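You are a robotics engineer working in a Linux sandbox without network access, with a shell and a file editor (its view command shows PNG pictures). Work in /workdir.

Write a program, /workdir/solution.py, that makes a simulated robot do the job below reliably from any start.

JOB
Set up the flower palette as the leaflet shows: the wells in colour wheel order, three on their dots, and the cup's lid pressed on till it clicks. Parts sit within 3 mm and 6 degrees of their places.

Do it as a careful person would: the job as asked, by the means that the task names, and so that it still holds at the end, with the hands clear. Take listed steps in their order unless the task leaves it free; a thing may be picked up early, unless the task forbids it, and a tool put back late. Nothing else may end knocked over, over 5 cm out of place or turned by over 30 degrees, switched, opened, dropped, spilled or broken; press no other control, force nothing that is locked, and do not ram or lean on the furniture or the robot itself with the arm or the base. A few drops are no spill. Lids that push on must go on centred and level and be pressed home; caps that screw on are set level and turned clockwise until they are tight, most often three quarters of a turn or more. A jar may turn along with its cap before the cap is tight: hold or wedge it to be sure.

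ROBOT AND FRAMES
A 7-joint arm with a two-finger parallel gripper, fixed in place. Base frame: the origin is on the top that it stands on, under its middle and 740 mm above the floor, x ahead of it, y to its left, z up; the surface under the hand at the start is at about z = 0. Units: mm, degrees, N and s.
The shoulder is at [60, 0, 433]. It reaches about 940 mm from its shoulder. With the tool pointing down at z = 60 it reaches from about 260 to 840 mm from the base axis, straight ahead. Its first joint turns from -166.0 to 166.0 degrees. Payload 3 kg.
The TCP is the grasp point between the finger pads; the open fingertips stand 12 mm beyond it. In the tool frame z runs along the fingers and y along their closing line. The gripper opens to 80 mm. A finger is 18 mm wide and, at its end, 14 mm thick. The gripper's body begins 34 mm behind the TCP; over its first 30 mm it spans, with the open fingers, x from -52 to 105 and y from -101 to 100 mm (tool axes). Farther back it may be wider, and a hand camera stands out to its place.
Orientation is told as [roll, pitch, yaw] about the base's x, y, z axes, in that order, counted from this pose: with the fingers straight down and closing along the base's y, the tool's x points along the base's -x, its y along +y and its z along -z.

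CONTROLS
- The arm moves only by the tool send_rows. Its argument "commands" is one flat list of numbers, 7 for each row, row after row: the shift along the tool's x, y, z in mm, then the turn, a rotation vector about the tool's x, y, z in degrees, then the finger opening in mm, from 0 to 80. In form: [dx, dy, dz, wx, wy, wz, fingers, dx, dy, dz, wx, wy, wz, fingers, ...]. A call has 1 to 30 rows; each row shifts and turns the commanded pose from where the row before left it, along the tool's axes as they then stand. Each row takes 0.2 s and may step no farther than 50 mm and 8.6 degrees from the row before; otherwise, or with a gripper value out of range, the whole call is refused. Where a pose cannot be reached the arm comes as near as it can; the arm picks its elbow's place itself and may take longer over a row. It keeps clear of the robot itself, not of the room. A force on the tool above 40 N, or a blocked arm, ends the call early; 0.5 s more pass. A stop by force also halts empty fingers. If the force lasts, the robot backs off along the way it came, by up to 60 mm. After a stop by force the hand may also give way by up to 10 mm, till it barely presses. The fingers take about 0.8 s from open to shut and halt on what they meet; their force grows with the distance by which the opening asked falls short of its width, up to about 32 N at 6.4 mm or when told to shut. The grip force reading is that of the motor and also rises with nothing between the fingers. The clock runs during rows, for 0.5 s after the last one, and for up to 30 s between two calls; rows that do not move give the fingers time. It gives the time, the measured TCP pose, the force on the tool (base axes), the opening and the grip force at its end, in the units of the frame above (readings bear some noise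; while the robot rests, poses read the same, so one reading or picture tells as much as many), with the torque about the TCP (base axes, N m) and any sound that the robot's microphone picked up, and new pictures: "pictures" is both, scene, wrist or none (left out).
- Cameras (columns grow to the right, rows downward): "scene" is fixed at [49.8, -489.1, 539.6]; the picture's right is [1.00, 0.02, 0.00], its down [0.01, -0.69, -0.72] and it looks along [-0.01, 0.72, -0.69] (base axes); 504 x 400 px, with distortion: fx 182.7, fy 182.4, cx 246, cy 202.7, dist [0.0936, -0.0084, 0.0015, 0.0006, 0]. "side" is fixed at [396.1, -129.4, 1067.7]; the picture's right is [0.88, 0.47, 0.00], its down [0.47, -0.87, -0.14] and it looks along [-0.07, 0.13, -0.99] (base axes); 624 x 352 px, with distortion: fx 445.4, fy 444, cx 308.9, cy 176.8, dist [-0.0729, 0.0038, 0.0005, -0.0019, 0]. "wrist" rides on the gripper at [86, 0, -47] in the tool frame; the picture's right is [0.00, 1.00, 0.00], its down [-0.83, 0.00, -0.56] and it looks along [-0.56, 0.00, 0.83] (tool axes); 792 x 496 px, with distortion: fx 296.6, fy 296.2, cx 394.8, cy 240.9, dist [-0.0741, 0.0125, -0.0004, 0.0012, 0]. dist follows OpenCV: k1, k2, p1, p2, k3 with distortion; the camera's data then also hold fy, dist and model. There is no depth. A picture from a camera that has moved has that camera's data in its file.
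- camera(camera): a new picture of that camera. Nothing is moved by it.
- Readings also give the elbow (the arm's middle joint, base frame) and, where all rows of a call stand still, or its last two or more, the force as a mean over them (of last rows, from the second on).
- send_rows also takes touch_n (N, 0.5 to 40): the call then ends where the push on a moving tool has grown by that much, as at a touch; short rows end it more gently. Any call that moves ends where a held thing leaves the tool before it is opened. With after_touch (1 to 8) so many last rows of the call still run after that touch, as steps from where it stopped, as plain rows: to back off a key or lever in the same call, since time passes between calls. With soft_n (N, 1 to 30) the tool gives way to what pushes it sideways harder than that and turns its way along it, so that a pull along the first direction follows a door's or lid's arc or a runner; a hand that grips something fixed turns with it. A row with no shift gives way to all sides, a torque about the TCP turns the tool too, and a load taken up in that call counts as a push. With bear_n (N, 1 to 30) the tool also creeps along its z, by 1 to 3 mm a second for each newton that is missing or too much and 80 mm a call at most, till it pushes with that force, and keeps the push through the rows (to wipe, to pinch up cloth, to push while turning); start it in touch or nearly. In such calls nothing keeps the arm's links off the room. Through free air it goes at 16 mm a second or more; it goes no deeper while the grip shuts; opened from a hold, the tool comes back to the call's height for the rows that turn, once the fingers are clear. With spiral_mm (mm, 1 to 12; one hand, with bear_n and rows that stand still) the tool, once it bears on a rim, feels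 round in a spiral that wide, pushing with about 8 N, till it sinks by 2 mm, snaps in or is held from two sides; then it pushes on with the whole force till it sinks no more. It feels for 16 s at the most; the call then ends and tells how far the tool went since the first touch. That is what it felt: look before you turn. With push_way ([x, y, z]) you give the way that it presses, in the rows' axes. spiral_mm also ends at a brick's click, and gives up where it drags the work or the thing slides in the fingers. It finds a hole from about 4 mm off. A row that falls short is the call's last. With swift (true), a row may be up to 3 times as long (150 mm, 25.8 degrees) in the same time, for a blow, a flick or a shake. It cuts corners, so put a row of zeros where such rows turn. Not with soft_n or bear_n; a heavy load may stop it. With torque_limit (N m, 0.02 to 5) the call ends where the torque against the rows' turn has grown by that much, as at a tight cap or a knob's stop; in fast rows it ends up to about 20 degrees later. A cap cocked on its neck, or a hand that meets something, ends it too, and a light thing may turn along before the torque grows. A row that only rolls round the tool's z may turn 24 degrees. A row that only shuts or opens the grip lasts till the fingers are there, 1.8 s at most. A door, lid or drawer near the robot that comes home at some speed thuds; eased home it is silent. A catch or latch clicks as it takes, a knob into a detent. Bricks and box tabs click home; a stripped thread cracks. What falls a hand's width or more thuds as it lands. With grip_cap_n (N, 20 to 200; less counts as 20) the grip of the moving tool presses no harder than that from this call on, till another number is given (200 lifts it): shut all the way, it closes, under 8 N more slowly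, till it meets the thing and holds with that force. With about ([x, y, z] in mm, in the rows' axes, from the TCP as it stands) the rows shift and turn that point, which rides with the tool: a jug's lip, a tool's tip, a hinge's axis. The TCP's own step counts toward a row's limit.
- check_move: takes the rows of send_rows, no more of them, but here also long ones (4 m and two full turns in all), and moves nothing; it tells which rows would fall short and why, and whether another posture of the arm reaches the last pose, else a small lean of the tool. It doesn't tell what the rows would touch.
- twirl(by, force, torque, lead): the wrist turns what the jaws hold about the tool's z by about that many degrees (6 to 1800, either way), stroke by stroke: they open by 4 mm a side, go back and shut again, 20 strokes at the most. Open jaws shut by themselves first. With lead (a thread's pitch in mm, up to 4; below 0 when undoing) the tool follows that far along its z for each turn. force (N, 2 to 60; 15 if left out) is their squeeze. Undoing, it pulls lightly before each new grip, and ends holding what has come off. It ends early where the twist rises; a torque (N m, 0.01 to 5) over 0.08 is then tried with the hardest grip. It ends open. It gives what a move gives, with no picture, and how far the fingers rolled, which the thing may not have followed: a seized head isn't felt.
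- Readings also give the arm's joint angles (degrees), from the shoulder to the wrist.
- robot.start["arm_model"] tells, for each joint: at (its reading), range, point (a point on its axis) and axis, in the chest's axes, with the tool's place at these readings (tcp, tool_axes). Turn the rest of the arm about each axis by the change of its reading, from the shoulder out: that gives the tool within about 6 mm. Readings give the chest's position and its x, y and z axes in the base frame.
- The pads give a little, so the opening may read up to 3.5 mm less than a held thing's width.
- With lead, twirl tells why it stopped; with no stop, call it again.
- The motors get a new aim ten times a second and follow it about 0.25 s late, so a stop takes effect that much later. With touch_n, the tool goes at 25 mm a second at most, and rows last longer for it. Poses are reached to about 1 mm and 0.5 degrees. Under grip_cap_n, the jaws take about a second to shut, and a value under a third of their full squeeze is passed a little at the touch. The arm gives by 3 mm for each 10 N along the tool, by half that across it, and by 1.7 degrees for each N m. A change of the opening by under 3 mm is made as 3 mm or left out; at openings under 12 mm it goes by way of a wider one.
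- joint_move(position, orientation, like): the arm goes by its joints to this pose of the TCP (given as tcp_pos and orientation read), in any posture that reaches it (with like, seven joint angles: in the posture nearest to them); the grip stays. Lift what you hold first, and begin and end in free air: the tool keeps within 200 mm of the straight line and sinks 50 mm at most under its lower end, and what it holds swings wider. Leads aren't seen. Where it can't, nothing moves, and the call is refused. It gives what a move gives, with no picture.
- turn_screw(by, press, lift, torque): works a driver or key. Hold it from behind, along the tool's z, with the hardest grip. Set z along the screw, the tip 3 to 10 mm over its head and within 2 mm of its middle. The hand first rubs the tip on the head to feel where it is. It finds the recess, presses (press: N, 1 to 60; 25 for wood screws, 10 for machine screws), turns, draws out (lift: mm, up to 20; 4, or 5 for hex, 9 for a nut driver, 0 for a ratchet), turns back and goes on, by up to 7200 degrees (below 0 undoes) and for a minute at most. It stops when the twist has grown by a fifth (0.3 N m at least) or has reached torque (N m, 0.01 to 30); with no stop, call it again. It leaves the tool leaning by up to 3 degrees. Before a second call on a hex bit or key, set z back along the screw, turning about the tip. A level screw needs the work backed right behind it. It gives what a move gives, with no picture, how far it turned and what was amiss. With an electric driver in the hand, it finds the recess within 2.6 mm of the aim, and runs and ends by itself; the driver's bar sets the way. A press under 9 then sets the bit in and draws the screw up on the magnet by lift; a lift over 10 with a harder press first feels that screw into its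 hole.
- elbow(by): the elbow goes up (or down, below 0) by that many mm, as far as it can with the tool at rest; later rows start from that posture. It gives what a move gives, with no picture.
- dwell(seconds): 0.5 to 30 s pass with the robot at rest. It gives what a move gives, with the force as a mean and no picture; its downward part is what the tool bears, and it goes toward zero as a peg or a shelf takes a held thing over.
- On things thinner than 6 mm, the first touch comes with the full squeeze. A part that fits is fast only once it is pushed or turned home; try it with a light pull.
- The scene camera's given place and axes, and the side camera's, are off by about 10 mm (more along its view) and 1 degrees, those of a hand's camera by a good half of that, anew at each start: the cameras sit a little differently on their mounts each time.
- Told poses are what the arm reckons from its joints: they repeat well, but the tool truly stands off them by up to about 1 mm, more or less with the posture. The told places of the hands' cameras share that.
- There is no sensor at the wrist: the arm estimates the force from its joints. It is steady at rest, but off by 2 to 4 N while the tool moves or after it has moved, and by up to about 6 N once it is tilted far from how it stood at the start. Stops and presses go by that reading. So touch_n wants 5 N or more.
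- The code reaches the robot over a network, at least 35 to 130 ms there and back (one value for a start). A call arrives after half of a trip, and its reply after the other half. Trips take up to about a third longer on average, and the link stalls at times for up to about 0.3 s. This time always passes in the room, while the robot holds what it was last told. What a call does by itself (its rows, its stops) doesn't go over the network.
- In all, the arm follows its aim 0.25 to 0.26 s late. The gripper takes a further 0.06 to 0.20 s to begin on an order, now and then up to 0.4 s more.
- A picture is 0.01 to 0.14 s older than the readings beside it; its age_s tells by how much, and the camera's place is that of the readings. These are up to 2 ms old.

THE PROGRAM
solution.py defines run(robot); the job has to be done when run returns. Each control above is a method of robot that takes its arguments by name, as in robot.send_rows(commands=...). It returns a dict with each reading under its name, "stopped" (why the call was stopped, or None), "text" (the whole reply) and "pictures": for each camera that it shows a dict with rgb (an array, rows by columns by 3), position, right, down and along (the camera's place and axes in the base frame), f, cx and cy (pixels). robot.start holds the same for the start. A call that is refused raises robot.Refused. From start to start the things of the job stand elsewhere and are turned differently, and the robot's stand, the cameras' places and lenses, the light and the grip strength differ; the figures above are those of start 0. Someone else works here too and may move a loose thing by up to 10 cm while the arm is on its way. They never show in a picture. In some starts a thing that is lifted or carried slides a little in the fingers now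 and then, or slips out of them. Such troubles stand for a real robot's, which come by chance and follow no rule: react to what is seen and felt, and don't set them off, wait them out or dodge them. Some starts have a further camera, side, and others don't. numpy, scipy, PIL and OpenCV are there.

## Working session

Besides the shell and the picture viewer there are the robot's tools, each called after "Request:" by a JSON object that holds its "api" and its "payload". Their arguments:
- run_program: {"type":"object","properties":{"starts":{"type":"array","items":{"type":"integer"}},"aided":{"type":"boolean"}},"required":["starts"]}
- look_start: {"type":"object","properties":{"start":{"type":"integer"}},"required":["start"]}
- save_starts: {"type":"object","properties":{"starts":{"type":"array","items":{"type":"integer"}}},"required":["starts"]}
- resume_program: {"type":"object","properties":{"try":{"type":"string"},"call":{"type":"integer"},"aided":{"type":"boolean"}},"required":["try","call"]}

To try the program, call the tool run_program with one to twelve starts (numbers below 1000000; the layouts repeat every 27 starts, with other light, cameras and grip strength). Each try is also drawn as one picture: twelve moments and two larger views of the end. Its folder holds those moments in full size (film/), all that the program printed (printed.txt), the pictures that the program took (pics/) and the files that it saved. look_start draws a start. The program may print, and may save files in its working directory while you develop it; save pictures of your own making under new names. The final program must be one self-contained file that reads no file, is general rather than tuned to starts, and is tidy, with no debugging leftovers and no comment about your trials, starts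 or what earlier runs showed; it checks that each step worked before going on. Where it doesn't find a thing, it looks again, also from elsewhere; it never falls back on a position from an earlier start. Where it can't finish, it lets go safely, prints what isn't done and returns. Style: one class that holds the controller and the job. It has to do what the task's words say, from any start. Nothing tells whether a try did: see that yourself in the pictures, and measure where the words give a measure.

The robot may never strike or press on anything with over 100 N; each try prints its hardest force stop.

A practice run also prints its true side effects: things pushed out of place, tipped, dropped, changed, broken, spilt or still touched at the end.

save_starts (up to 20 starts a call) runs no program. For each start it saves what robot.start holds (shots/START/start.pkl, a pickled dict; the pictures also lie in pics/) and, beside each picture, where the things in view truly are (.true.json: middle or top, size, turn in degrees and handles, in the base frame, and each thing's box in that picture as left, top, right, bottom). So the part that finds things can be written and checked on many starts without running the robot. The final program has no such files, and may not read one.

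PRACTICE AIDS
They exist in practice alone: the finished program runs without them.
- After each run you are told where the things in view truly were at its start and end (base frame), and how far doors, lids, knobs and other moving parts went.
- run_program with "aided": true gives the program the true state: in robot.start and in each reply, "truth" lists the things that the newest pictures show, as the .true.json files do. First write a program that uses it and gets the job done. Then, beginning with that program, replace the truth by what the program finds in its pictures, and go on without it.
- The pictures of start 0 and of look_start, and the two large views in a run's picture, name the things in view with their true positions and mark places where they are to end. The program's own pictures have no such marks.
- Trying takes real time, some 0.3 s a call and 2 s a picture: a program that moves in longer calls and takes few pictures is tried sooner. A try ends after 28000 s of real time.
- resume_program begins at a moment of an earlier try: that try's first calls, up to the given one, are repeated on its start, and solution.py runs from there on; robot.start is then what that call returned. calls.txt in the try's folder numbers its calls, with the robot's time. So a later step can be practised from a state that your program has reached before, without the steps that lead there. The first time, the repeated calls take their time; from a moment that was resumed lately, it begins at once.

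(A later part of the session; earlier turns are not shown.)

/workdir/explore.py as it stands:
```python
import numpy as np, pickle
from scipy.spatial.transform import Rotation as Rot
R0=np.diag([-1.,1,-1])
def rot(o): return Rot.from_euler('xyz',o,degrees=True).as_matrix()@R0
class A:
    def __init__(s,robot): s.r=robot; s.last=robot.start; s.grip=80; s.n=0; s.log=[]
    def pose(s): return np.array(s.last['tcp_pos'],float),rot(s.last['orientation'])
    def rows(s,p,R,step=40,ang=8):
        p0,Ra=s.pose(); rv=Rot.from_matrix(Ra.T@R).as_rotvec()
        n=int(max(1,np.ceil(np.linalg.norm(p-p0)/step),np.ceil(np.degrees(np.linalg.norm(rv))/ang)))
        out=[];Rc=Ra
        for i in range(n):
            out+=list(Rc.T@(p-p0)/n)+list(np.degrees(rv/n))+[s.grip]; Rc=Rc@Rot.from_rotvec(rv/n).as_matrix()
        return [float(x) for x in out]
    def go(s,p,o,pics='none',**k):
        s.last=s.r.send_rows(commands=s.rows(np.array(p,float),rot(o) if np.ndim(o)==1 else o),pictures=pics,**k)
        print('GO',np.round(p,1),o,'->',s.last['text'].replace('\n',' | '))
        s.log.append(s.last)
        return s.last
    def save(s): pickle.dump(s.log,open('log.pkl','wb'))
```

View /workdir/pics/a.png

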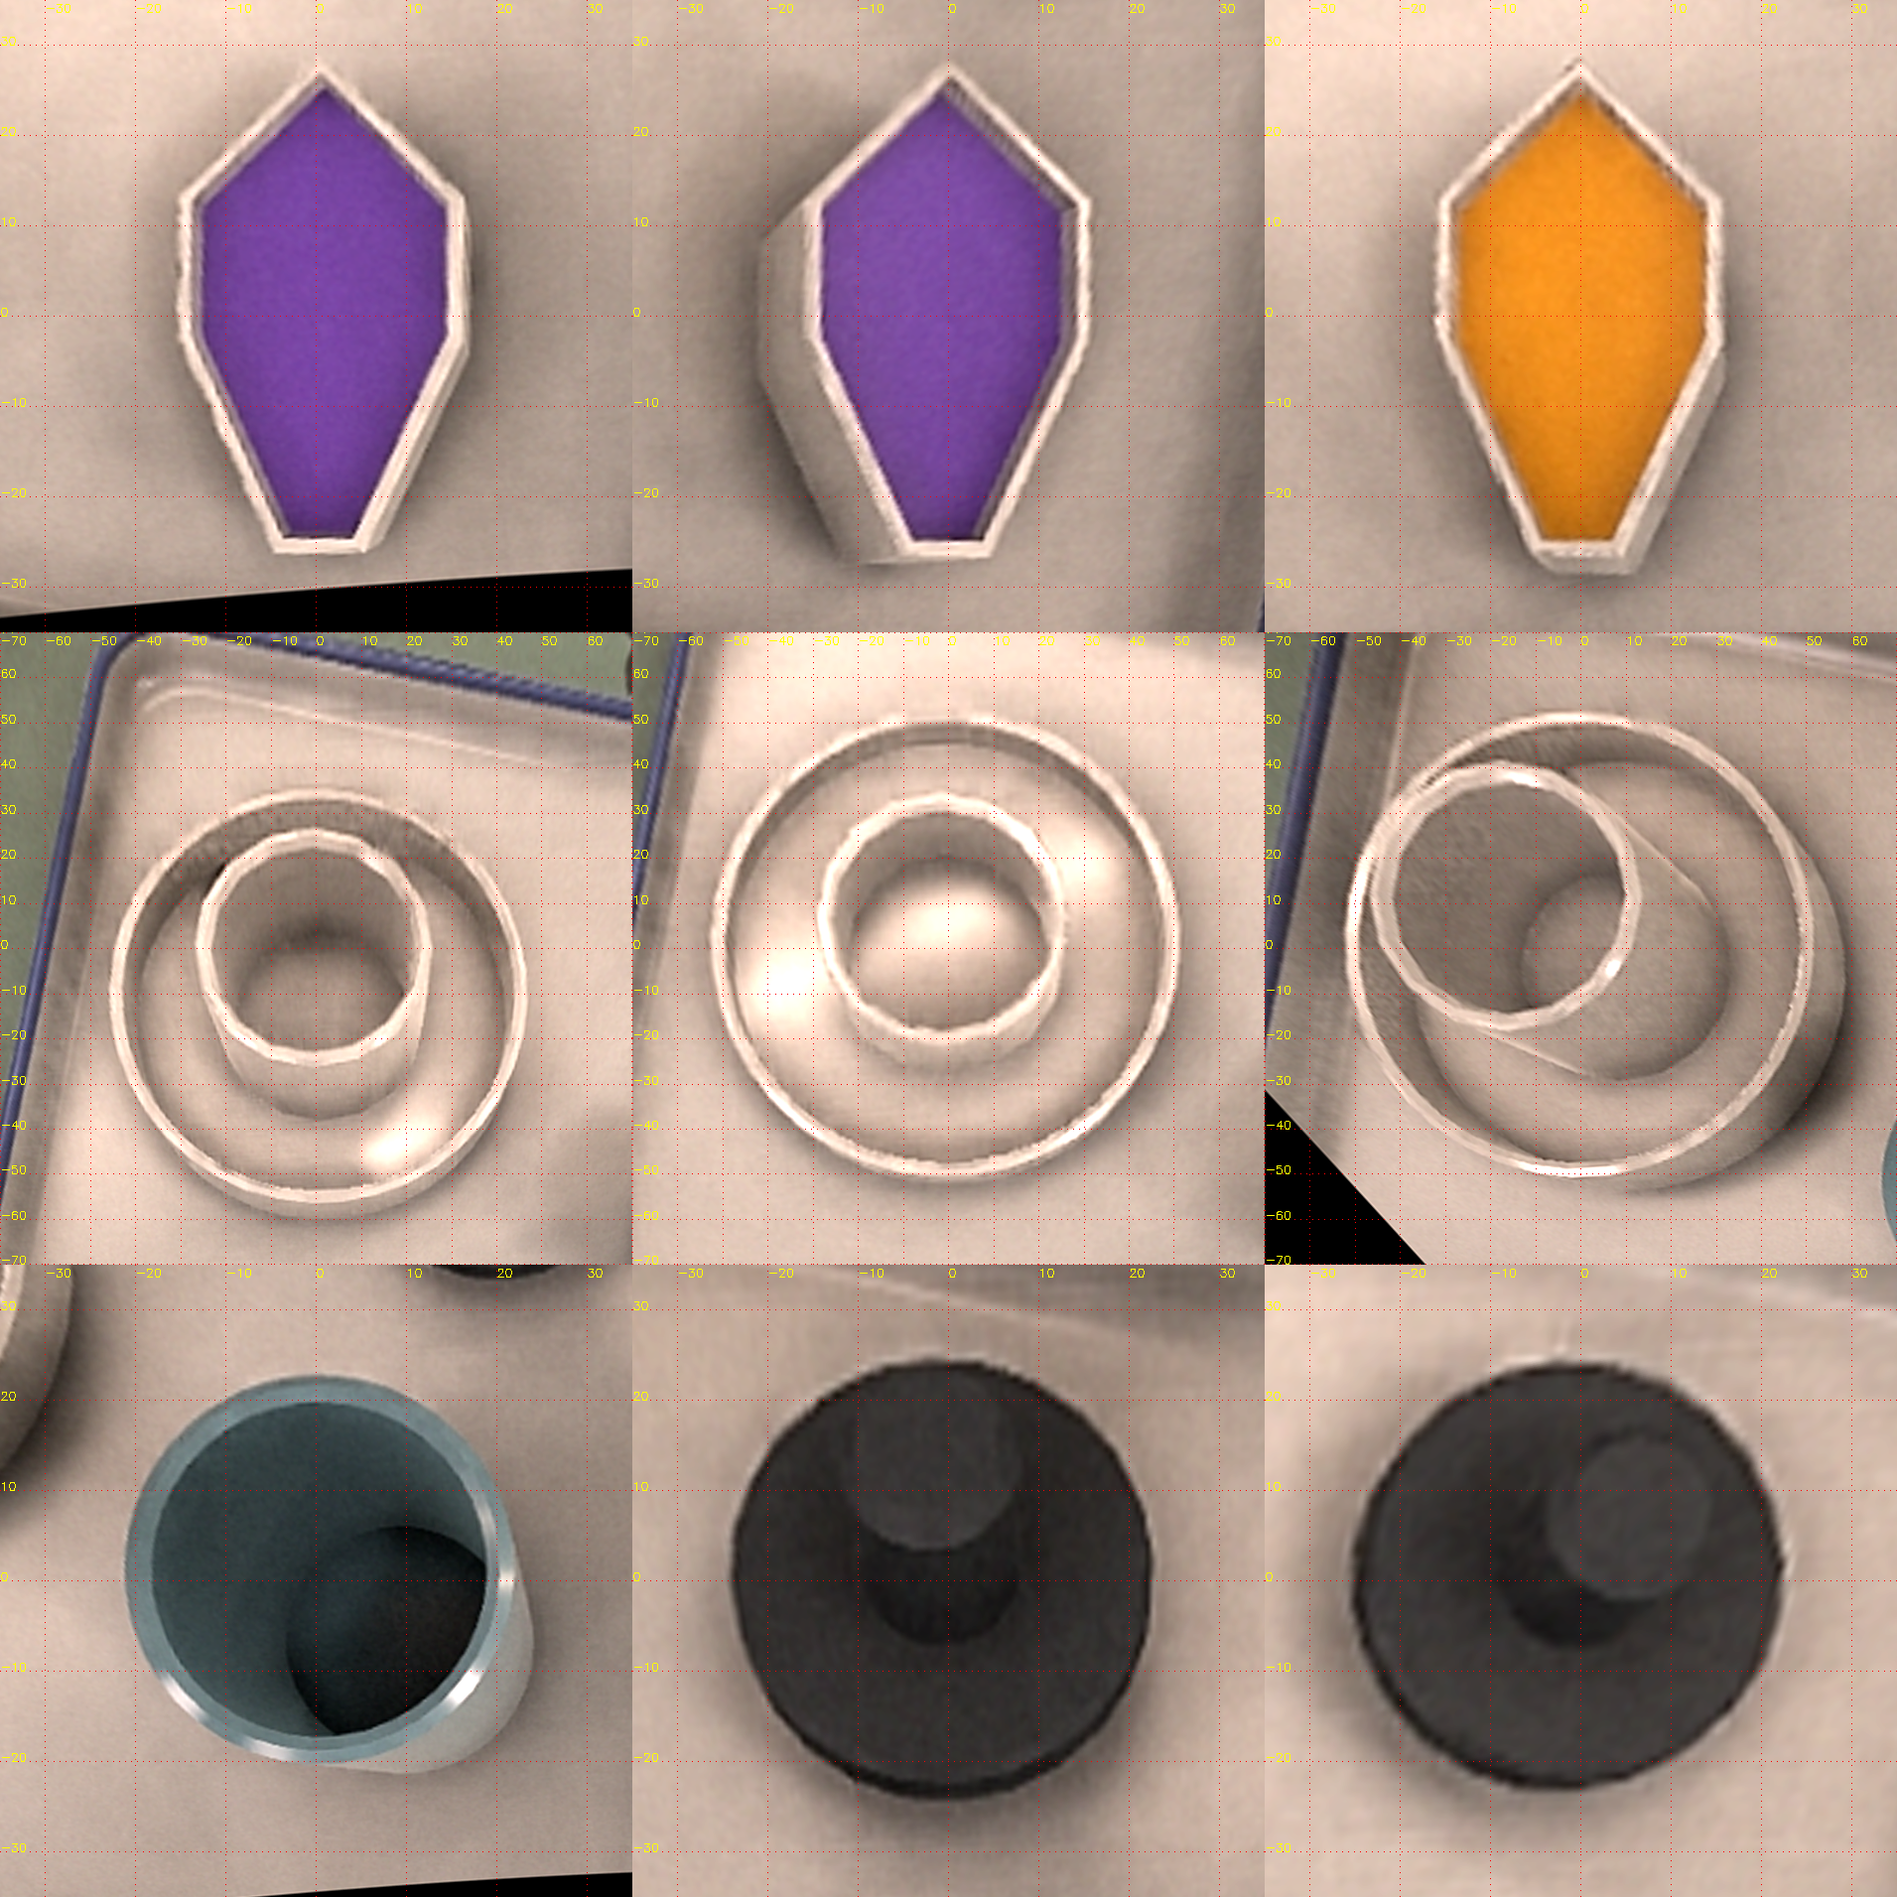

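```bash
cd /workdir; python3 - <<'E'
s=open('explore.py').read()
s=s.replace("""        print('GO',np.round(p,1),o,'->',s.last['text'].replace('\\n',' | '))
""","""        s.show('GO %s'%np.round(p,1))
""").replace("    def save(s)","""    def show(s,h):
        l=s.last; known=('t','tcp_pos','orientation','wrist_force','wrist_torque','grip_width','grasp_force','joint angles','elbow','joints allow','chest')
        print(h,'t',l['t'],l['tcp_pos'],l['orientation'],'F',l['wrist_force'],'w',l['grip_width'],l['grasp_force'],'q',np.round(l['joint angles']).astype(int).tolist(),[x for x in l['text'].split('\\n') if not x.startswith(known)] or '')
    def raw(s,rows,pics='none',**k):
        s.last=s.r.send_rows(commands=[float(x) for r in rows for x in r],pictures=pics,**k); s.show('RAW %s'%(rows[0],)); s.log.append(s.last)
    def fing(s,w,pics='none',**k):
        s.grip=w; s.raw([[0,0,0,0,0,0,w]],pics,**k)
    def save(s)""")
open('explore.py','w').write(s)
E
cat explore.py > solution.py; cat >> solution.py <<'E'
def run(robot):
    a=A(robot)
    T={t['name']:t for t in robot.start['truth']}
    b=np.array(T['palette base']['centre']); by=T['palette base']['yaw']
    a.go([360,200,180],[0,0,0]); a.go([360,-200,150],[0,0,0])
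    for i in range(3): a.raw([[0,0,0,0,0,0,80]])
    for i in range(4): a.raw([[0.3,0,0,0,0,0,80]])
    for i in range(4): a.raw([[0,0.5,0,0,0,0,80]]+[[0,0,0,0,0,0,80]]*3)
    for i in range(2): a.last=robot.dwell(seconds=1); a.show('dwell')
    for i in range(4): a.raw([[0,0,10,0,0,0,80]])
    d=np.array(T['round mixing dish']['centre'])
    a.grip=64
    a.go([d[0],d[1],60],[0,0,0],'wrist'); a.go([d[0],d[1],24],[0,0,0],'wrist',step=8) if 0 else a.go([d[0],d[1],24],[0,0,0],'wrist',touch_n=8)
    a.fing(40,'wrist')
    a.go([d[0],d[1],90],[0,0,0],'wrist'); a.go([b[0],b[1],90],[0,0,0]); a.go([b[0],b[1],45],[0,0,0],'wrist')
    a.go([b[0],b[1],28],[0,0,0],'wrist',touch_n=8)
    a.fing(64); a.go([b[0],b[1],90],[0,0,0],'wrist')
    # yellow well
    w=T['yellow well']; c=np.array(w['centre']); y=w['yaw']+90; u=np.array([np.cos(np.radians(y)),np.sin(np.radians(y)),0]); c=c+4*u
    a.grip=46
    a.go([c[0],c[1],90],[0,0,y],'wrist'); a.go([c[0],c[1],45],[0,0,y],'wrist'); a.go([c[0],c[1],23],[0,0,y],'wrist',touch_n=8)
    a.fing(20,'wrist'); a.go([c[0],c[1],90],[0,0,y],'wrist')
    y=by+90; u=np.array([np.cos(np.radians(y)),np.sin(np.radians(y)),0]); c=b+97*u
    a.go([c[0],c[1],90],[0,0,y],'wrist'); a.go([c[0],c[1],44],[0,0,y],'wrist'); a.go([c[0],c[1],28],[0,0,y],'wrist',touch_n=8)
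    a.fing(44); a.go([c[0],c[1],90],[0,0,y],'wrist')
    # cup
    d=np.array(T['dipper cup']['centre']); a.grip=64
    a.go([d[0],d[1],100],[0,0,0],'wrist'); a.go([d[0],d[1],44],[0,0,0],'wrist',touch_n=8); a.fing(30,'wrist')
    a.go([d[0],d[1],110],[0,0,0],'wrist'); a.go([b[0],b[1],110],[0,0,0]); a.go([b[0],b[1],88],[0,0,0],'wrist'); a.go([b[0],b[1],50],[0,0,0],'wrist',touch_n=8)
    a.fing(64); a.go([b[0],b[1],110],[0,0,0],'wrist')
    d=np.array(T['dipper lid']['centre']); a.grip=40
    a.go([d[0],d[1],110],[0,0,0],'wrist'); a.go([d[0],d[1],50],[0,0,0],'wrist');a.go([d[0],d[1],27],[0,0,0],'wrist',touch_n=8); a.fing(0,'wrist')
    a.go([d[0],d[1],110],[0,0,0],'wrist'); a.go([b[0],b[1],110],[0,0,0]); a.go([b[0],b[1],93],[0,0,0],'wrist'); a.go([b[0],b[1],70],[0,0,0],'wrist',touch_n=6)
    for i in range(12):
        a.raw([[0,0,1,0,0,0,0],[0,0,0,0,0,0,0],[0,0,0,0,0,0,0]])
        if a.last['wrist_force'][2]>28: break
    a.raw([[0,0,-3,0,0,0,0]],'wrist')
    a.fing(40); a.go([b[0],b[1],130],[0,0,0],'both')
    # slide test on the empty seat next to yellow
    y=by+90+60; u=np.array([np.cos(np.radians(y)),np.sin(np.radians(y)),0]); c=b+97*u; a.grip=48
    a.go([c[0],c[1],130],[0,0,y]); a.go([c[0],c[1],45],[0,0,y]);a.go([c[0],c[1],27],[0,0,y],'wrist',touch_n=8); a.fing(30,'wrist')
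    for i in range(4):
        a.go([c[0]+5*(i+1),c[1],27],[0,0,y])
    a.fing(48); a.go([c[0]+20,c[1],120],[0,0,y],'both')
    print([(t['name'],t['centre'],t['yaw'],t['tilt'],t['foot_top_z']) for t in a.last['truth']])
    a.save()
E
```

```text
(no output)
```

Request:
{"api": "run_program", "payload": {"starts": [8], "aided": true}}

```text
start 8: the program ran to its end; ended at 108 s after 78 calls; force stops 3, the hardest at 72 N; side effects: none; picture: runs/006_start8/film.png
truly, at the start (base frame, mm): palette base middle [295.0, 25.0, 10.0], turned -93.0 degrees; yellow well middle [300.0, 312.0, 14.0], turned -104.0 degrees; amber well middle [191.0, -286.0, 14.0], turned -104.0 degrees; orange well middle [214.0, 254.0, 14.0], turned 175.0 degrees; red well middle [383.0, 235.0, 14.0], turned -93.0 degrees; rose well middle [302.0, 386.0, 14.0], turned -81.0 degrees; plum well middle [388.0, 383.0, 14.0], turned -94.0 degrees; violet well middle [173.0, -357.0, 14.0], turned -94.0 degrees; ultramarine well middle [216.0, 389.0, 14.0], turned -95.0 degrees; sky blue well middle [297.0, 238.0, 14.0], turned -83.0 degrees; teal well middle [210.0, -214.0, 14.0], turned -108.0 degrees; green well middle [94.0, 238.0, 10.0], turned 27.0 degrees; lime well middle [386.0, 309.0, 14.0], turned -97.0 degrees; round mixing dish middle [331.0, -268.0, 17.0], turned 76.0 degrees; dipper cup middle [263.0, -372.0, 27.0], turned 76.0 degrees; dipper lid middle [344.0, -393.0, 17.0], turned 76.0 degrees
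truly, at the end (base frame, mm): palette base middle [295.0, 25.0, 10.0], turned -93.0 degrees; yellow well middle [390.0, 19.0, 24.0], turned -94.0 degrees; amber well middle [191.0, -286.0, 14.0], turned -104.0 degrees; orange well middle [214.0, 254.0, 14.0], turned 175.0 degrees; red well middle [383.0, 235.0, 14.0], turned -93.0 degrees; rose well middle [302.0, 386.0, 14.0], turned -81.0 degrees; plum well middle [388.0, 383.0, 14.0], turned -94.0 degrees; violet well middle [173.0, -357.0, 14.0], turned -94.0 degrees; ultramarine well middle [216.0, 389.0, 14.0], turned -95.0 degrees; sky blue well middle [297.0, 238.0, 14.0], turned -83.0 degrees; teal well middle [210.0, -214.0, 14.0], turned -108.0 degrees; green well middle [94.0, 238.0, 10.0], turned 27.0 degrees; lime well middle [386.0, 309.0, 14.0], turned -97.0 degrees; round mixing dish middle [301.0, -268.0, 17.0], turned 75.0 degrees; dipper cup middle [296.0, 24.0, 37.0], turned 77.0 degrees; dipper lid middle [296.0, 24.0, 66.0], turned 76.0 degrees
1.29]']
GO [352.8 106.4  27. ] t 101.7 [352.8, 104.7, 31.6] [0.0, 0.0, 56.7] F [-4.4, -5.1, 7.1] w 29.4 0.0 q [0, 44, 27, 153, 55, -22, -89] 
GO [357.8 106.4  27. ] t 102.8 [355.9, 103.6, 31.4] [0.0, 0.3, 56.9] F [-0.4, -1.3, -0.5] w 29.9 0.0 q [2, 43, 26, 153, 56, -21, -89] ['stops so far: 1, the hardest at 47 N', 'stopped in row 1: the force on the tool passed its limit at 47 N (the readings are from after the stop); the commanded pose is now the measured one']
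GO [362.8 106.4  27. ] t 103.8 [360.1, 102.1, 31.6] [0.1, 0.3, 56.9] F [-1.0, -2.5, 2.2] w 29.9 0.0 q [2, 43, 25, 152, 56, -20, -89] ['stops so far: 2, the hardest at 72 N', 'stopped in row 1: the force on the tool passed its limit at 72 N (the readings are from after the stop); the commanded pose is now the measured one']
GO [367.8 106.4  27. ] t 104.9 [367.0, 106.3, 31.4] [0.1, 0.2, 56.9] F [-1.4, -1.4, 4.7] w 29.8 0.1 q [5, 42, 23, 151, 57, -18, -90] ['stops so far: 3, the hardest at 72 N', 'stopped in row 1: the force on the tool passed its limit at 71 N (the readings are from after the stop); the commanded pose is now the measured one']
RAW [0, 0, 0, 0, 0, 0, 48] t 106.4 [366.9, 106.1, 31.4] [0.1, 0.3, 56.8] F [0.3, -1.4, -0.7] w 48.0 0.0 q [5, 42, 23, 151, 57, -18, -90] ['mean force: [-0.2, -1.14, -0.26]', 'stops so far: 3, the hardest at 72 N']
GO [367.8 106.4 120. ] t 107.7 [365.3, 105.3, 120.3] [-0.4, 0.0, 56.8] F [-1.1, -0.6, -0.1] w 47.8 0.1 q [37, 18, -5, 162, 55, 1, -79] ['stops so far: 3, the hardest at 72 N']
[('palette base', [295.0, 25.0, 10.0], -93.0, 0, [0.0, 19.0]), ('yellow well', [390.0, 19.0, 24.0], -94.0, 0, [14.0, 34.0]), ('amber well', [191.0, -286.0, 14.0], -104.0, 0, [4.0, 24.0]), ('orange well', [214.0, 254.0, 14.0], 175.0, 0, [4.0, 24.0]), ('red well', [383.0, 235.0, 14.0], -93.0, 0, [4.0, 24.0]), ('rose well', [302.0, 386.0, 14.0], -81.0, 0, [4.0, 24.0]), ('plum well', [388.0, 383.0, 14.0], -94.0, 0, [4.0, 24.0]), ('violet well', [173.0, -357.0, 14.0], -94.0, 0, [4.0, 24.0]), ('ultramarine well', [216.0, 389.0, 14.0], -95.0, 0, [4.0, 24.0]), ('sky blue well', [297.0, 238.0, 14.0], -83.0, 0, [4.0, 24.0]), ('teal well', [210.0, -214.0, 14.0], -108.0, 0, [4.0, 24.0]), ('green well', [94.0, 238.0, 10.0], 27.0, 0, [0.0, 20.0]), ('lime well', [386.0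, 309.0, 14.0], -97.0, 0, [4.0, 24.0]), ('round mixing dish', [301.0, -268.0, 17.0], 75.0, 0, [4.0, 30.0]), ('dipper cup', [296.0, 24.0, 37.0], 77.0, 0, [14.0, 60.0]), ('dipper lid', [296.0, 24.0, 66.0], 76.0, 0, [53.0, 78.0])]
```

```bash
cd /workdir; cut -c1-330 runs/006_start8/printed.txt | head -74; ls runs/006_start8/pics/*wrist.png | xargs -n1 basename | tr '\n' ' '
```

```text
GO [360 200 180] t 2.0 [359.4, 198.7, 180.2] [0.1, 0.0, -0.1] F [-0.6, -1.2, 0.1] w 80.0 0.0 q [48, 4, -13, 163, 4, 13, 30] 
GO [ 360 -200  150] t 4.7 [360.2, -199.7, 150.8] [0.0, -0.1, -0.1] F [-1.2, -1.7, -1.8] w 80.0 0.0 q [-5, 12, -21, 160, 30, 9, -55] 
RAW [0, 0, 0, 0, 0, 0, 80] t 5.4 [360.2, -199.3, 150.7] [0.0, -0.1, -0.1] F [-1.2, -1.7, -1.9] w 80.0 0.0 q [-5, 12, -21, 160, 30, 9, -55] ['mean force: [-1.26, -1.71, -1.85]']
RAW [0, 0, 0, 0, 0, 0, 80] t 6.2 [360.3, -199.3, 150.8] [0.0, -0.1, -0.1] F [-1.2, -1.7, -1.8] w 80.0 0.0 q [-5, 12, -21, 160, 30, 9, -55] ['mean force: [-1.25, -1.71, -1.86]']
RAW [0, 0, 0, 0, 0, 0, 80] t 6.9 [360.3, -199.3, 150.8] [0.0, -0.1, -0.1] F [-1.3, -1.6, -1.8] w 80.0 0.0 q [-5, 12, -21, 160, 30, 9, -55] ['mean force: [-1.26, -1.7, -1.84]']
RAW [0.3, 0, 0, 0, 0, 0, 80] t 7.7 [360.3, -199.3, 150.8] [0.0, -0.1, -0.1] F [-1.3, -1.7, -1.9] w 80.0 0.1 q [-5, 12, -21, 160, 30, 9, -55] 
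RAW [0.3, 0, 0, 0, 0, 0, 80] t 8.4 [360.3, -199.3, 150.8] [0.0, -0.1, -0.1] F [-1.3, -1.6, -2.0] w 80.0 0.0 q [-5, 12, -21, 160, 30, 9, -55] 
RAW [0.3, 0, 0, 0, 0, 0, 80] t 9.2 [360.3, -199.3, 150.8] [0.0, -0.1, -0.1] F [-1.2, -1.8, -1.8] w 80.0 0.1 q [-5, 12, -21, 160, 30, 9, -55] 
RAW [0.3, 0, 0, 0, 0, 0, 80] t 10.0 [359.4, -199.1, 150.7] [0.0, -0.1, -0.2] F [-1.0, -0.9, -1.9] w 80.0 0.0 q [-5, 12, -21, 160, 30, 9, -55] 
RAW [0, 0.5, 0, 0, 0, 0, 80] t 11.3 [359.4, -199.1, 150.6] [0.0, -0.1, -0.1] F [-0.9, -1.0, -2.0] w 80.0 0.0 q [-5, 12, -21, 160, 30, 9, -55] ['mean force: [-0.88, -0.92, -1.94]']
RAW [0, 0.5, 0, 0, 0, 0, 80] t 12.7 [359.8, -198.0, 150.6] [0.0, -0.1, -0.1] F [-1.1, -0.9, -2.0] w 80.0 0.1 q [-5, 12, -21, 160, 30, 9, -55] ['mean force: [-1.04, -0.89, -2.01]']
RAW [0, 0.5, 0, 0, 0, 0, 80] t 14.1 [359.7, -198.0, 150.6] [0.0, -0.1, -0.1] F [-1.0, -0.9, -2.1] w 80.0 0.1 q [-5, 12, -21, 160, 30, 9, -55] ['mean force: [-1.02, -0.93, -2.0]']
RAW [0, 0.5, 0, 0, 0, 0, 80] t 15.4 [360.3, -197.0, 150.6] [0.0, -0.1, -0.1] F [-1.0, -0.8, -1.7] w 80.0 0.1 q [-5, 12, -21, 161, 30, 9, -55] ['mean force: [-1.02, -0.77, -1.71]']
dwell t 17.0 [360.3, -197.0, 150.6] [0.0, -0.1, -0.1] F [-1.0, -0.8, -1.6] w 80.0 0.0 q [-5, 12, -21, 161, 30, 9, -55] ['mean force: [-1.03, -0.76, -1.68]']
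dwell t 18.5 [360.3, -197.0, 150.6] [0.0, -0.1, -0.1] F [-1.0, -0.8, -1.8] w 80.0 0.1 q [-5, 12, -21, 161, 30, 9, -55] ['mean force: [-1.03, -0.78, -1.67]']
RAW [0, 0, 10, 0, 0, 0, 80] t 19.3 [359.7, -197.3, 140.3] [0.0, -0.1, -0.1] F [1.9, -1.4, 0.6] w 80.0 0.1 q [-9, 15, -17, 160, 34, 8, -58] 
RAW [0, 0, 10, 0, 0, 0, 80] t 20.0 [360.3, -197.0, 130.6] [0.0, -0.1, -0.2] F [-0.7, -1.1, 0.4] w 80.0 0.0 q [-12, 17, -12, 159, 37, 6, -61] 
RAW [0, 0, 10, 0, 0, 0, 80] t 20.8 [359.6, -197.3, 120.6] [0.0, -0.1, -0.1] F [0.5, -0.6, -0.7] w 80.0 0.0 q [-16, 19, -8, 158, 40, 4, -63] 
RAW [0, 0, 10, 0, 0, 0, 80] t 21.7 [359.8, -197.6, 110.1] [0.0, -0.1, -0.2] F [-0.5, -1.0, -0.6] w 80.0 0.1 q [-19, 21, -5, 157, 42, 3, -65] 
GO [ 331. -268.   60.] t 22.9 [331.2, -267.6, 60.5] [0.1, 0.1, 0.5] F [-1.0, -0.6, 0.3] w 64.0 0.1 q [-39, 33, 3, 149, 40, -2, -78] 
GO [ 331. -268.   24.] t 25.1 [331.5, -268.1, 29.6] [0.0, 0.0, 0.0] F [-0.5, -0.9, 0.9] w 64.0 0.0 q [-44, 39, 7, 146, 40, -7, -78] ["stopped in row 1: the force on the tool changed by as much as was asked; the commanded pose now lies on the row's line, as far along as the tool got"]
RAW [0, 0, 0, 0, 0, 0, 40] t 26.1 [331.5, -268.1, 29.6] [0.0, 0.0, 0.0] F [-0.2, -0.8, 0.1] w 40.0 0.1 q [-44, 39, 7, 146, 40, -7, -78] ['mean force: [-0.28, -0.85, 0.33]']
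GO [ 331. -268.   90.] t 27.1 [330.4, -267.5, 89.2] [0.0, 0.0, 0.0] F [-1.5, -1.0, 0.8] w 40.0 0.0 q [-34, 27, -2, 152, 39, 2, -75] 
GO [295.  25.  90.] t 29.6 [296.2, 25.3, 89.6] [-0.2, 0.0, -0.2] F [-0.6, -1.6, -1.6] w 40.0 0.0 q [-30, 37, 45, 169, 58, -30, -46] 
GO [295.  25.  45.] t 30.6 [295.6, 24.9, 44.6] [-0.1, 0.1, -0.2] F [-0.1, -1.2, 0.4] w 40.0 0.0 q [-17, 43, 26, 168, 35, -33, -27] 
GO [295.  25.  28.] t 31.8 [294.4, 24.8, 28.2] [0.3, -0.1, 0.3] F [-0.6, -1.1, -0.2] w 40.0 0.2 q [-8, 45, 15, 167, 19, -33, -13] 
RAW [0, 0, 0, 0, 0, 0, 64] t 33.0 [294.1, 24.7, 28.1] [0.3, -0.1, 0.3] F [-0.7, -1.1, -0.4] w 64.0 0.1 q [-8, 45, 15, 167, 19, -33, -13] ['mean force: [-0.68, -1.11, -0.39]']
GO [295.  25.  90.] t 34.0 [295.1, 25.2, 90.3] [-0.1, 0.0, -0.2] F [-0.5, -1.7, -0.8] w 64.0 0.0 q [-16, 29, 30, 174, 37, -23, -24] 
GO [303.9 311.   90. ] t 36.5 [303.5, 311.0, 89.3] [0.0, 0.0, -13.9] F [-1.8, -1.2, -1.7] w 46.1 0.0 q [75, 29, -12, 147, 54, 7, 25] 
GO [303.9 311.   45. ] t 37.5 [303.1, 311.4, 44.6] [0.0, 0.0, -13.8] F [0.1, -1.3, 0.4] w 46.1 0.1 q [65, 37, -2, 142, 60, 1, 17] 
GO [303.9 311.   23. ] t 38.9 [304.4, 310.3, 23.0] [0.0, 0.0, -14.2] F [-0.5, -1.5, -0.2] w 46.1 0.1 q [62, 42, 2, 139, 65, -1, 12] 
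RAW [0, 0, 0, 0, 0, 0, 20] t 40.0 [304.4, 310.1, 23.3] [0.0, 0.0, -14.2] F [-0.8, -1.5, -0.2] w 31.5 20.8 q [62, 42, 2, 139, 65, -1, 12] ['mean force: [-0.76, -1.62, -0.36]']
GO [303.9 311.   90. ] t 41.0 [304.0, 310.9, 90.1] [-0.1, 0.0, -14.2] F [-0.6, -1.2, 0.0] w 31.5 20.8 q [76, 29, -14, 147, 54, 8, 25] 
GO [391.9  19.9  90. ] t 43.2 [393.5, 20.7, 90.6] [0.1, -0.2, -2.9] F [-1.9, 0.0, -0.8] w 31.5 20.5 q [12, 26, 5, 155, 66, -2, -46] 
GO [391.9  19.9  44. ] t 44.2 [391.2, 21.0, 43.3] [0.0, 0.3, -2.8] F [-1.4, -1.8, -0.9] w 31.5 20.5 q [-9, 39, 23, 149, 68, -15, -55] 
GO [391.9  19.9  28. ] t 45.3 [391.9, 19.6, 37.6] [-0.2, 0.1, -2.8] F [-0.9, -0.4, -0.7] w 31.5 20.9 q [-10, 41, 24, 149, 66, -17, -54] ["stopped in row 1: the force on the tool changed by as much as was asked; the commanded pose now lies on the row's line, as far along as the tool got"]
RAW [0, 0, 0, 0, 0, 0, 44] t 46.3 [391.7, 19.4, 37.7] [-0.2, 0.1, -2.8] F [-1.1, -0.8, -0.2] w 43.5 0.0 q [-10, 41, 24, 149, 66, -17, -54] ['mean force: [-1.15, -0.65, -0.4]']
GO [391.9  19.9  90. ] t 47.4 [391.9, 20.3, 90.3] [0.0, 0.0, -3.3] F [-0.2, -1.2, -0.5] w 43.5 0.0 q [15, 26, 3, 155, 68, -1, -48] 
GO [ 263. -372.  100.] t 51.0 [265.3, -371.8, 99.4] [0.2, -0.1, 0.1] F [-0.2, -0.9, -0.6] w 63.5 0.0 q [-35, 29, -17, 144, 47, 12, -96] 
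GO [ 263. -372.   44.] t 54.5 [262.0, -373.2, 44.3] [-0.3, 0.0, 0.1] F [-0.4, -0.1, 0.0] w 63.5 0.2 q [-45, 38, -6, 139, 54, 5, -104] 
RAW [0, 0, 0, 0, 0, 0, 30] t 55.7 [262.1, -373.1, 44.3] [-0.2, 0.0, 0.1] F [-0.7, 0.0, 0.0] w 43.5 21.0 q [-45, 39, -6, 139, 54, 5, -104] ['mean force: [-0.48, -0.03, 0.08]']
GO [ 263. -372.  110.] t 56.6 [262.4, -371.8, 109.8] [0.3, 0.2, 0.0] F [-0.1, -0.9, -1.0] w 43.5 20.7 q [-33, 27, -20, 145, 44, 13, -94] 
GO [295.  25. 110.] t 59.6 [295.7, 25.4, 108.7] [-0.2, 0.0, 0.0] F [-1.4, -2.1, 0.6] w 43.5 21.1 q [13, 22, 6, 155, 140, -4, -121] 
GO [295.  25.  88.] t 60.4 [295.4, 24.7, 88.2] [-0.3, -0.1, 0.0] F [-0.6, -1.6, -1.2] w 43.5 21.1 q [18, 27, 0, 153, 144, -1, -125] 
GO [295.  25.  50.] t 62.7 [294.9, 24.9, 53.4] [0.2, -0.2, 0.0] F [0.0, -1.0, -0.9] w 43.4 20.7 q [26, 34, -6, 150, 144, 6, -122] ["stopped in row 1: the force on the tool changed by as much as was asked; the commanded pose now lies on the row's line, as far along as the tool got"]
RAW [0, 0, 0, 0, 0, 0, 64] t 63.7 [294.8, 24.9, 53.3] [0.2, -0.2, 0.0] F [0.1, -1.1, -0.5] w 64.3 0.0 q [26, 34, -6, 150, 144, 6, -122] ['mean force: [-0.01, -1.1, -0.48]']
GO [295.  25. 110.] t 64.6 [295.3, 24.4, 110.5] [0.3, 0.2, 0.0] F [-0.3, -1.0, -0.6] w 64.3 0.0 q [12, 22, 8, 156, 134, -4, -115] 
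GO [ 344. -393.  110.] t 68.9 [343.8, -391.0, 111.7] [-0.1, 0.0, -0.1] F [-1.2, -1.7, 0.4] w 40.3 0.0 q [-8, 38, -39, 133, 58, 27, -94] 
GO [ 344. -393.   50.] t 70.6 [344.2, -394.1, 50.2] [-0.1, 0.0, -0.1] F [-0.6, -1.5, -0.9] w 40.3 0.1 q [-14, 48, -31, 127, 67, 24, -101] 
GO [ 344. -393.   27.] t 72.1 [344.3, -392.8, 27.2] [-0.1, 0.0, -0.1] F [-0.9, -1.1, 1.8] w 40.3 0.3 q [-16, 51, -28, 124, 70, 23, -103] 
RAW [0, 0, 0, 0, 0, 0, 0] t 73.3 [344.3, -392.8, 27.2] [-0.1, 0.0, 0.2] F [-0.7, -0.5, 0.3] w 15.7 20.9 q [-16, 51, -28, 124, 70, 23, -103] ['mean force: [-0.7, -0.54, 0.58]']
GO [ 344. -393.  110.] t 74.5 [343.3, -392.6, 109.9] [-0.1, 0.0, 0.2] F [-0.6, -0.8, -1.5] w 15.7 20.7 q [-8, 39, -38, 133, 58, 27, -95] 
GO [295.  25. 110.] t 77.3 [296.4, 25.3, 111.1] [-0.1, 0.0, -0.2] F [-0.3, -1.9, 0.1] w 15.7 20.7 q [28, 20, -3, 161, 117, 1, -91] 
GO [295.  25.  93.] t 78.2 [295.5, 24.8, 92.6] [0.0, -0.1, -0.2] F [-1.6, -2.1, -1.0] w 16.5 21.0 q [34, 25, -9, 158, 124, 4, -98] 
GO [295.  25.  70.] t 79.7 [295.3, 24.5, 77.2] [0.1, 0.0, 0.2] F [-1.1, -0.5, -0.3] w 17.0 21.4 q [37, 29, -12, 156, 128, 7, -101] ['heard: snap', "stopped in row 1: the force on the tool changed by as much as was asked; the commanded pose now lies on the row's line, as far along as the tool got"]
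RAW [0, 0, 1, 0, 0, 0, 0] t 80.9 [295.4, 24.7, 76.7] [0.1, 0.0, 0.2] F [-1.4, -0.3, 1.2] w 17.0 21.3 q [37, 29, -12, 156, 128, 7, -102] ['mean force: [-1.29, -0.24, 1.56]']
RAW [0, 0, 1, 0, 0, 0, 0] t 82.1 [295.4, 24.7, 76.7] [0.0, -0.1, 0.2] F [-1.4, -0.2, 3.9] w 17.0 20.7 q [37, 29, -12, 156, 128, 7, -102] ['mean force: [-1.45, -0.12, 4.11]']
RAW [0, 0, 1, 0, 0, 0, 0] t 83.2 [295.4, 24.7, 76.7] [0.0, -0.1, 0.2] F [-1.4, 0.0, 7.3] w 17.0 21.2 q [37, 29, -12, 156, 128, 7, -102] ['mean force: [-1.48, -0.01, 7.41]']
RAW [0, 0, 1, 0, 0, 0, 0] t 84.4 [295.4, 24.7, 76.3] [0.0, -0.1, 0.2] F [-1.5, 0.2, 10.7] w 17.0 21.0 q [37, 29, -12, 156, 128, 7, -102] ['mean force: [-1.61, 0.18, 10.77]']
RAW [0, 0, 1, 0, 0, 0, 0] t 85.5 [295.4, 24.7, 76.3] [0.0, -0.1, 0.2] F [-1.7, 0.3, 14.1] w 17.0 21.2 q [38, 29, -12, 156, 128, 7, -102] ['mean force: [-1.8, 0.38, 14.13]']
RAW [0, 0, 1, 0, 0, 0, 0] t 86.7 [295.4, 24.7, 76.3] [0.0, -0.1, 0.2] F [-1.8, 0.6, 17.4] w 17.0 20.4 q [38, 29, -12, 156, 128, 7, -102] ['mean force: [-1.94, 0.57, 17.35]']
RAW [0, 0, 1, 0, 0, 0, 0] t 87.9 [295.4, 24.7, 76.3] [0.0, -0.1, 0.2] F [-2.1, 0.7, 20.6] w 17.0 21.5 q [38, 29, -12, 156, 128, 7, -102] ['mean force: [-2.14, 0.79, 20.71]']
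RAW [0, 0, 1, 0, 0, 0, 0] t 89.0 [295.4, 24.6, 76.3] [0.0, -0.1, 0.2] F [-2.3, 0.9, 23.9] w 17.0 21.2 q [38, 29, -12, 156, 128, 7, -102] ['mean force: [-2.33, 0.97, 23.91]']
RAW [0, 0, 1, 0, 0, 0, 0] t 90.2 [295.4, 24.6, 76.3] [0.0, -0.1, 0.2] F [-2.4, 1.2, 27.1] w 17.0 21.0 q [38, 29, -12, 156, 128, 7, -102] ['mean force: [-2.55, 1.28, 27.28]']
RAW [0, 0, 1, 0, 0, 0, 0] t 91.3 [295.5, 24.6, 76.3] [0.0, -0.1, 0.2] F [-2.8, 1.5, 30.5] w 17.0 21.0 q [38, 29, -12, 156, 128, 7, -102] ['mean force: [-2.82, 1.58, 30.62]']
RAW [0, 0, -3, 0, 0, 0, 0] t 92.1 [295.5, 24.6, 76.3] [0.0, -0.1, 0.2] F [-2.2, 0.7, 20.4] w 17.0 21.1 q [38, 29, -12, 156, 128, 7, -102] 
RAW [0, 0, 0, 0, 0, 0, 40] t 93.7 [295.4, 24.6, 76.4] [0.1, 0.0, 0.2] F [-0.3, -1.5, 0.4] w 39.8 0.1 q [38, 29, -12, 156, 128, 7, -101] ['mean force: [-0.3, -1.37, 0.8]']
GO [295.  25. 130.] t 94.6 [295.2, 25.2, 124.3] [0.1, -0.1, -0.3] F [-1.4, -0.2, -0.3] w 39.8 0.0 q [25, 16, 1, 164, 108, 0, -81] 
GO [347.8 106.4 130. ] t 96.9 [346.8, 106.1, 129.8] [0.1, 0.1, 57.2] F [-1.6, -1.6, -0.3] w 47.8 0.1 q [38, 14, -4, 165, 52, 1, -75] 
GO [347.8 106.4  45. ] t 98.0 [348.3, 107.1, 44.5] [0.2, 0.1, 57.0] F [-0.8, -1.2, -0.8] w 47.8 0.0 q [1, 40, 28, 155, 57, -21, -89] 
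GO [347.8 106.4  27. ] t 99.6 [347.4, 105.5, 31.3] [-0.2, -0.1, 57.1] F [-0.5, -1.5, -0.8] w 47.8 0.1 q [-1, 44, 28, 154, 54, -24, -88] ["stopped in row 1: the force on the tool changed by as much as was asked; the commanded pose now lies on the row's line, as far along as the tool got"]
RAW [0, 0, 0, 0, 0, 0, 30] t 100.9 [347.3, 105.5, 31.3] [-0.2, -0.1, 57.1] F [-0.5, -1.4, -1.5] w 29.9 0.0 q [-1, 44, 28, 154, 54, -24, -88] ['mean force: [-0.49, -1.42, -1.29]']
GO [352.8 106.4  27. ] t 101.7 [352.8, 104.7, 31.6] [0.0, 0.0, 56.7] F [-4.4, -5.1, 7.1] w 29.4 0.0 q [0, 44, 27, 153, 55, -22, -89] 
GO [357.8 106.4  27. ] t 102.8 [355.9, 103.6, 31.4] [0.0, 0.3, 56.9] F [-0.4, -1.3, -0.5] w 29.9 0.0 q [2, 43, 26, 153, 56, -21, -89] ['stops so far: 1, the hardest at 47 N', 'stopped in row 1: the force on the tool passed its limit at 47 N (the readings are from after the stop); the commanded pose is now the measured one']
000_wrist.png 023_wrist.png 025_wrist.png 026_wrist.png 027_wrist.png 030_wrist.png 031_wrist.png 033_wrist.png 034_wrist.png 036_wrist.png 037_wrist.png 038_wrist.png 039_wrist.png 040_wrist.png 042_wrist.png 043_wrist.png 045_wrist.png 046_wrist.png 048_wrist.png 049_wrist.png 050_wrist.png 053_wrist.png 054_wrist.png 057_wrist.png 058_wrist.png 060_wrist.png 061_wrist.png 062_wrist.png 063_wrist.png 066_wrist.png 067_wrist.png 081_wrist.png 083_wrist.png 086_wrist.png 087_wrist.png 095_wrist.png 
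```

View /workdir/runs/006_start8/film.png

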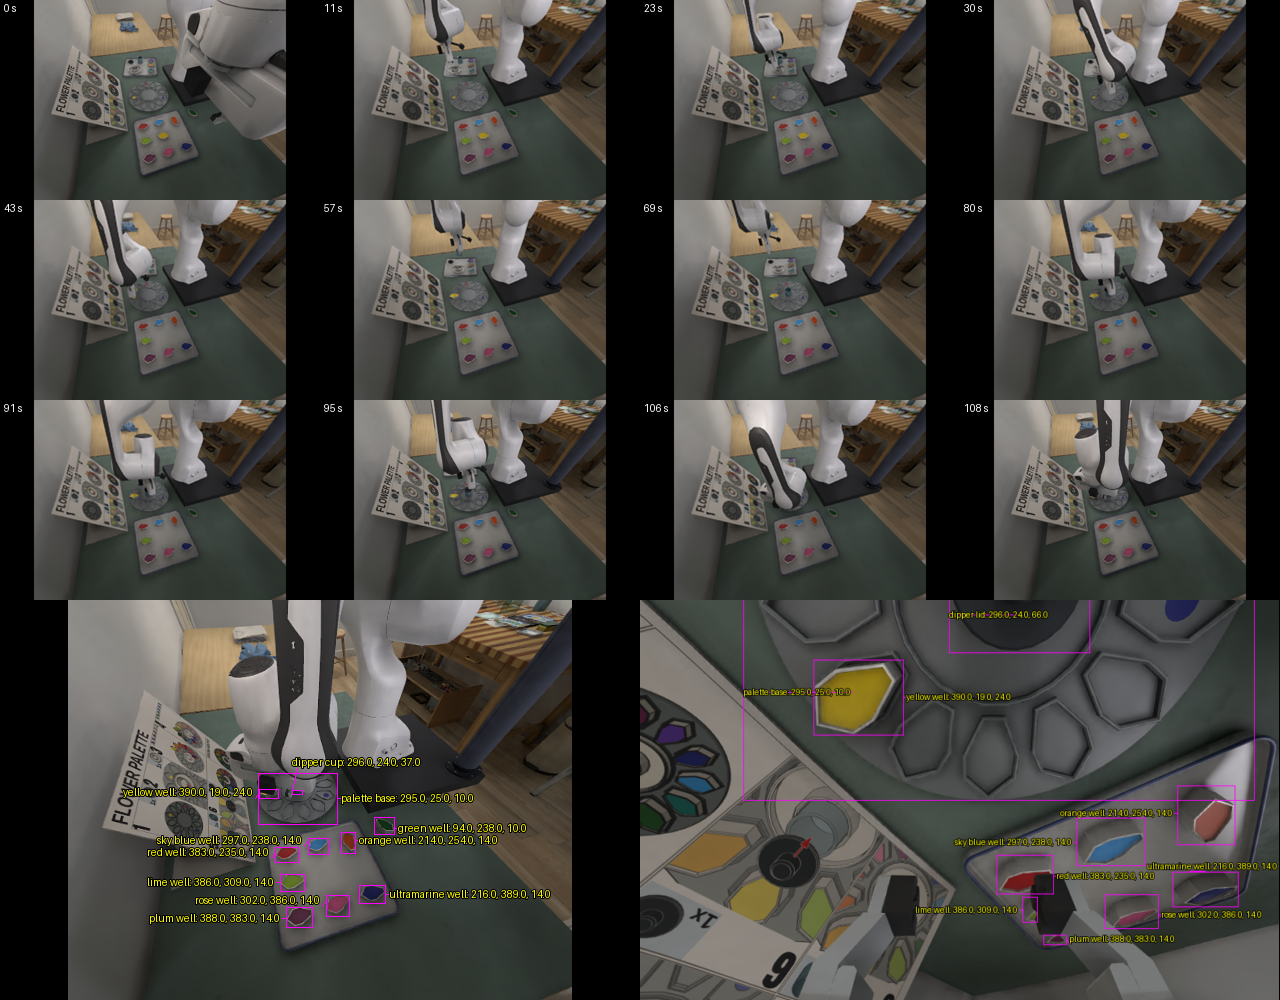

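```bash
cd /workdir; python3 - <<'E'
import pickle
L=pickle.load(open('runs/006_start8/log.pkl','rb'))
prev={}
for l in L:
    for t in l.get('truth',[]):
        v=(t['centre'],t['yaw'],t['tilt'])
        if t['name'] in prev and prev[t['name']]!=v: print(l['t'],t['name'],v,'tcp',l['tcp_pos'])
        prev[t['name']]=v
E
cat explore.py > solution.py; cat >> solution.py <<'E'
def run(robot):
    a=A(robot)
    T={t['name']:t for t in robot.start['truth']}
    b=np.array(T['palette base']['centre']); by=T['palette base']['yaw']
    a.grip=0
    u=np.array([.707,.707,0]); p=b+152*u
    a.go([360,200,150],[0,0,45]); a.go([p[0],p[1],60],[0,0,45]); a.go([p[0],p[1],18],[0,0,45],'wrist',touch_n=8)
    for i in range(22):
        a.raw([[1.5,0,0,0,0,0,0],[0,0,0,0,0,0,0]])
        if np.hypot(*a.last['wrist_force'][:2])>25: break
    a.raw([[-10,0,0,0,0,0,0]],'both')
    print([(t['name'],t['centre'],t['yaw']) for t in a.last['truth'] if 'pal' in t['name']])
    a.go([p[0],p[1],80],[0,0,0]); a.go([445,330,80],[0,0,0]); a.go([445,330,18],[0,0,0],'wrist',touch_n=8)
    for i in range(22):
        a.raw([[1.5,0,0,0,0,0,0],[0,0,0,0,0,0,0]])
        if np.hypot(*a.last['wrist_force'][:2])>25: break
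    a.raw([[-10,0,0,0,0,0,0]],'both')
    a.raw([[0,0,-40,0,0,0,0]]*2,'both')
    a.save()
E
```

```text
22.9 round mixing dish ([301.0, -267.0, 17.0], 76.0, 0) tcp [331.2, -267.6, 60.5]
25.1 round mixing dish ([301.0, -267.0, 17.0], 75.0, 0) tcp [331.5, -268.1, 29.6]
26.1 round mixing dish ([301.0, -268.0, 17.0], 75.0, 0) tcp [331.5, -268.1, 29.6]
40.0 yellow well ([299.0, 311.0, 14.0], -104.0, 0) tcp [304.4, 310.1, 23.3]
41.0 yellow well ([299.0, 311.0, 81.0], -104.0, 0) tcp [304.0, 310.9, 90.1]
43.2 yellow well ([387.0, 20.0, 81.0], -93.0, 0) tcp [393.5, 20.7, 90.6]
44.2 yellow well ([385.0, 20.0, 34.0], -93.0, 0) tcp [391.2, 21.0, 43.3]
45.3 yellow well ([385.0, 19.0, 29.0], -93.0, 3) tcp [391.9, 19.6, 37.6]
46.3 yellow well ([390.0, 19.0, 24.0], -94.0, 0) tcp [391.7, 19.4, 37.7]
55.7 dipper cup ([263.0, -374.0, 27.0], 76.0, 0) tcp [262.1, -373.1, 44.3]
56.6 dipper cup ([263.0, -372.0, 92.0], 76.0, 1) tcp [262.4, -371.8, 109.8]
59.6 dipper cup ([298.0, 25.0, 92.0], 76.0, 0) tcp [295.7, 25.4, 108.7]
60.4 dipper cup ([298.0, 24.0, 71.0], 76.0, 0) tcp [295.4, 24.7, 88.2]
62.7 dipper cup ([297.0, 24.0, 37.0], 77.0, 0) tcp [294.9, 24.9, 53.4]
73.3 dipper lid ([344.0, -394.0, 16.0], 76.0, 0) tcp [344.3, -392.8, 27.2]
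74.5 dipper lid ([343.0, -394.0, 99.0], 76.0, 0) tcp [343.3, -392.6, 109.9]
77.3 dipper lid ([297.0, 23.0, 100.0], 76.0, 0) tcp [296.4, 25.3, 111.1]
78.2 dipper lid ([296.0, 23.0, 82.0], 76.0, 0) tcp [295.5, 24.8, 92.6]
79.7 dipper cup ([296.0, 24.0, 38.0], 77.0, 0) tcp [295.3, 24.5, 77.2]
79.7 dipper lid ([296.0, 24.0, 66.0], 76.0, 0) tcp [295.3, 24.5, 77.2]
80.9 dipper cup ([296.0, 24.0, 37.0], 77.0, 0) tcp [295.4, 24.7, 76.7]
```

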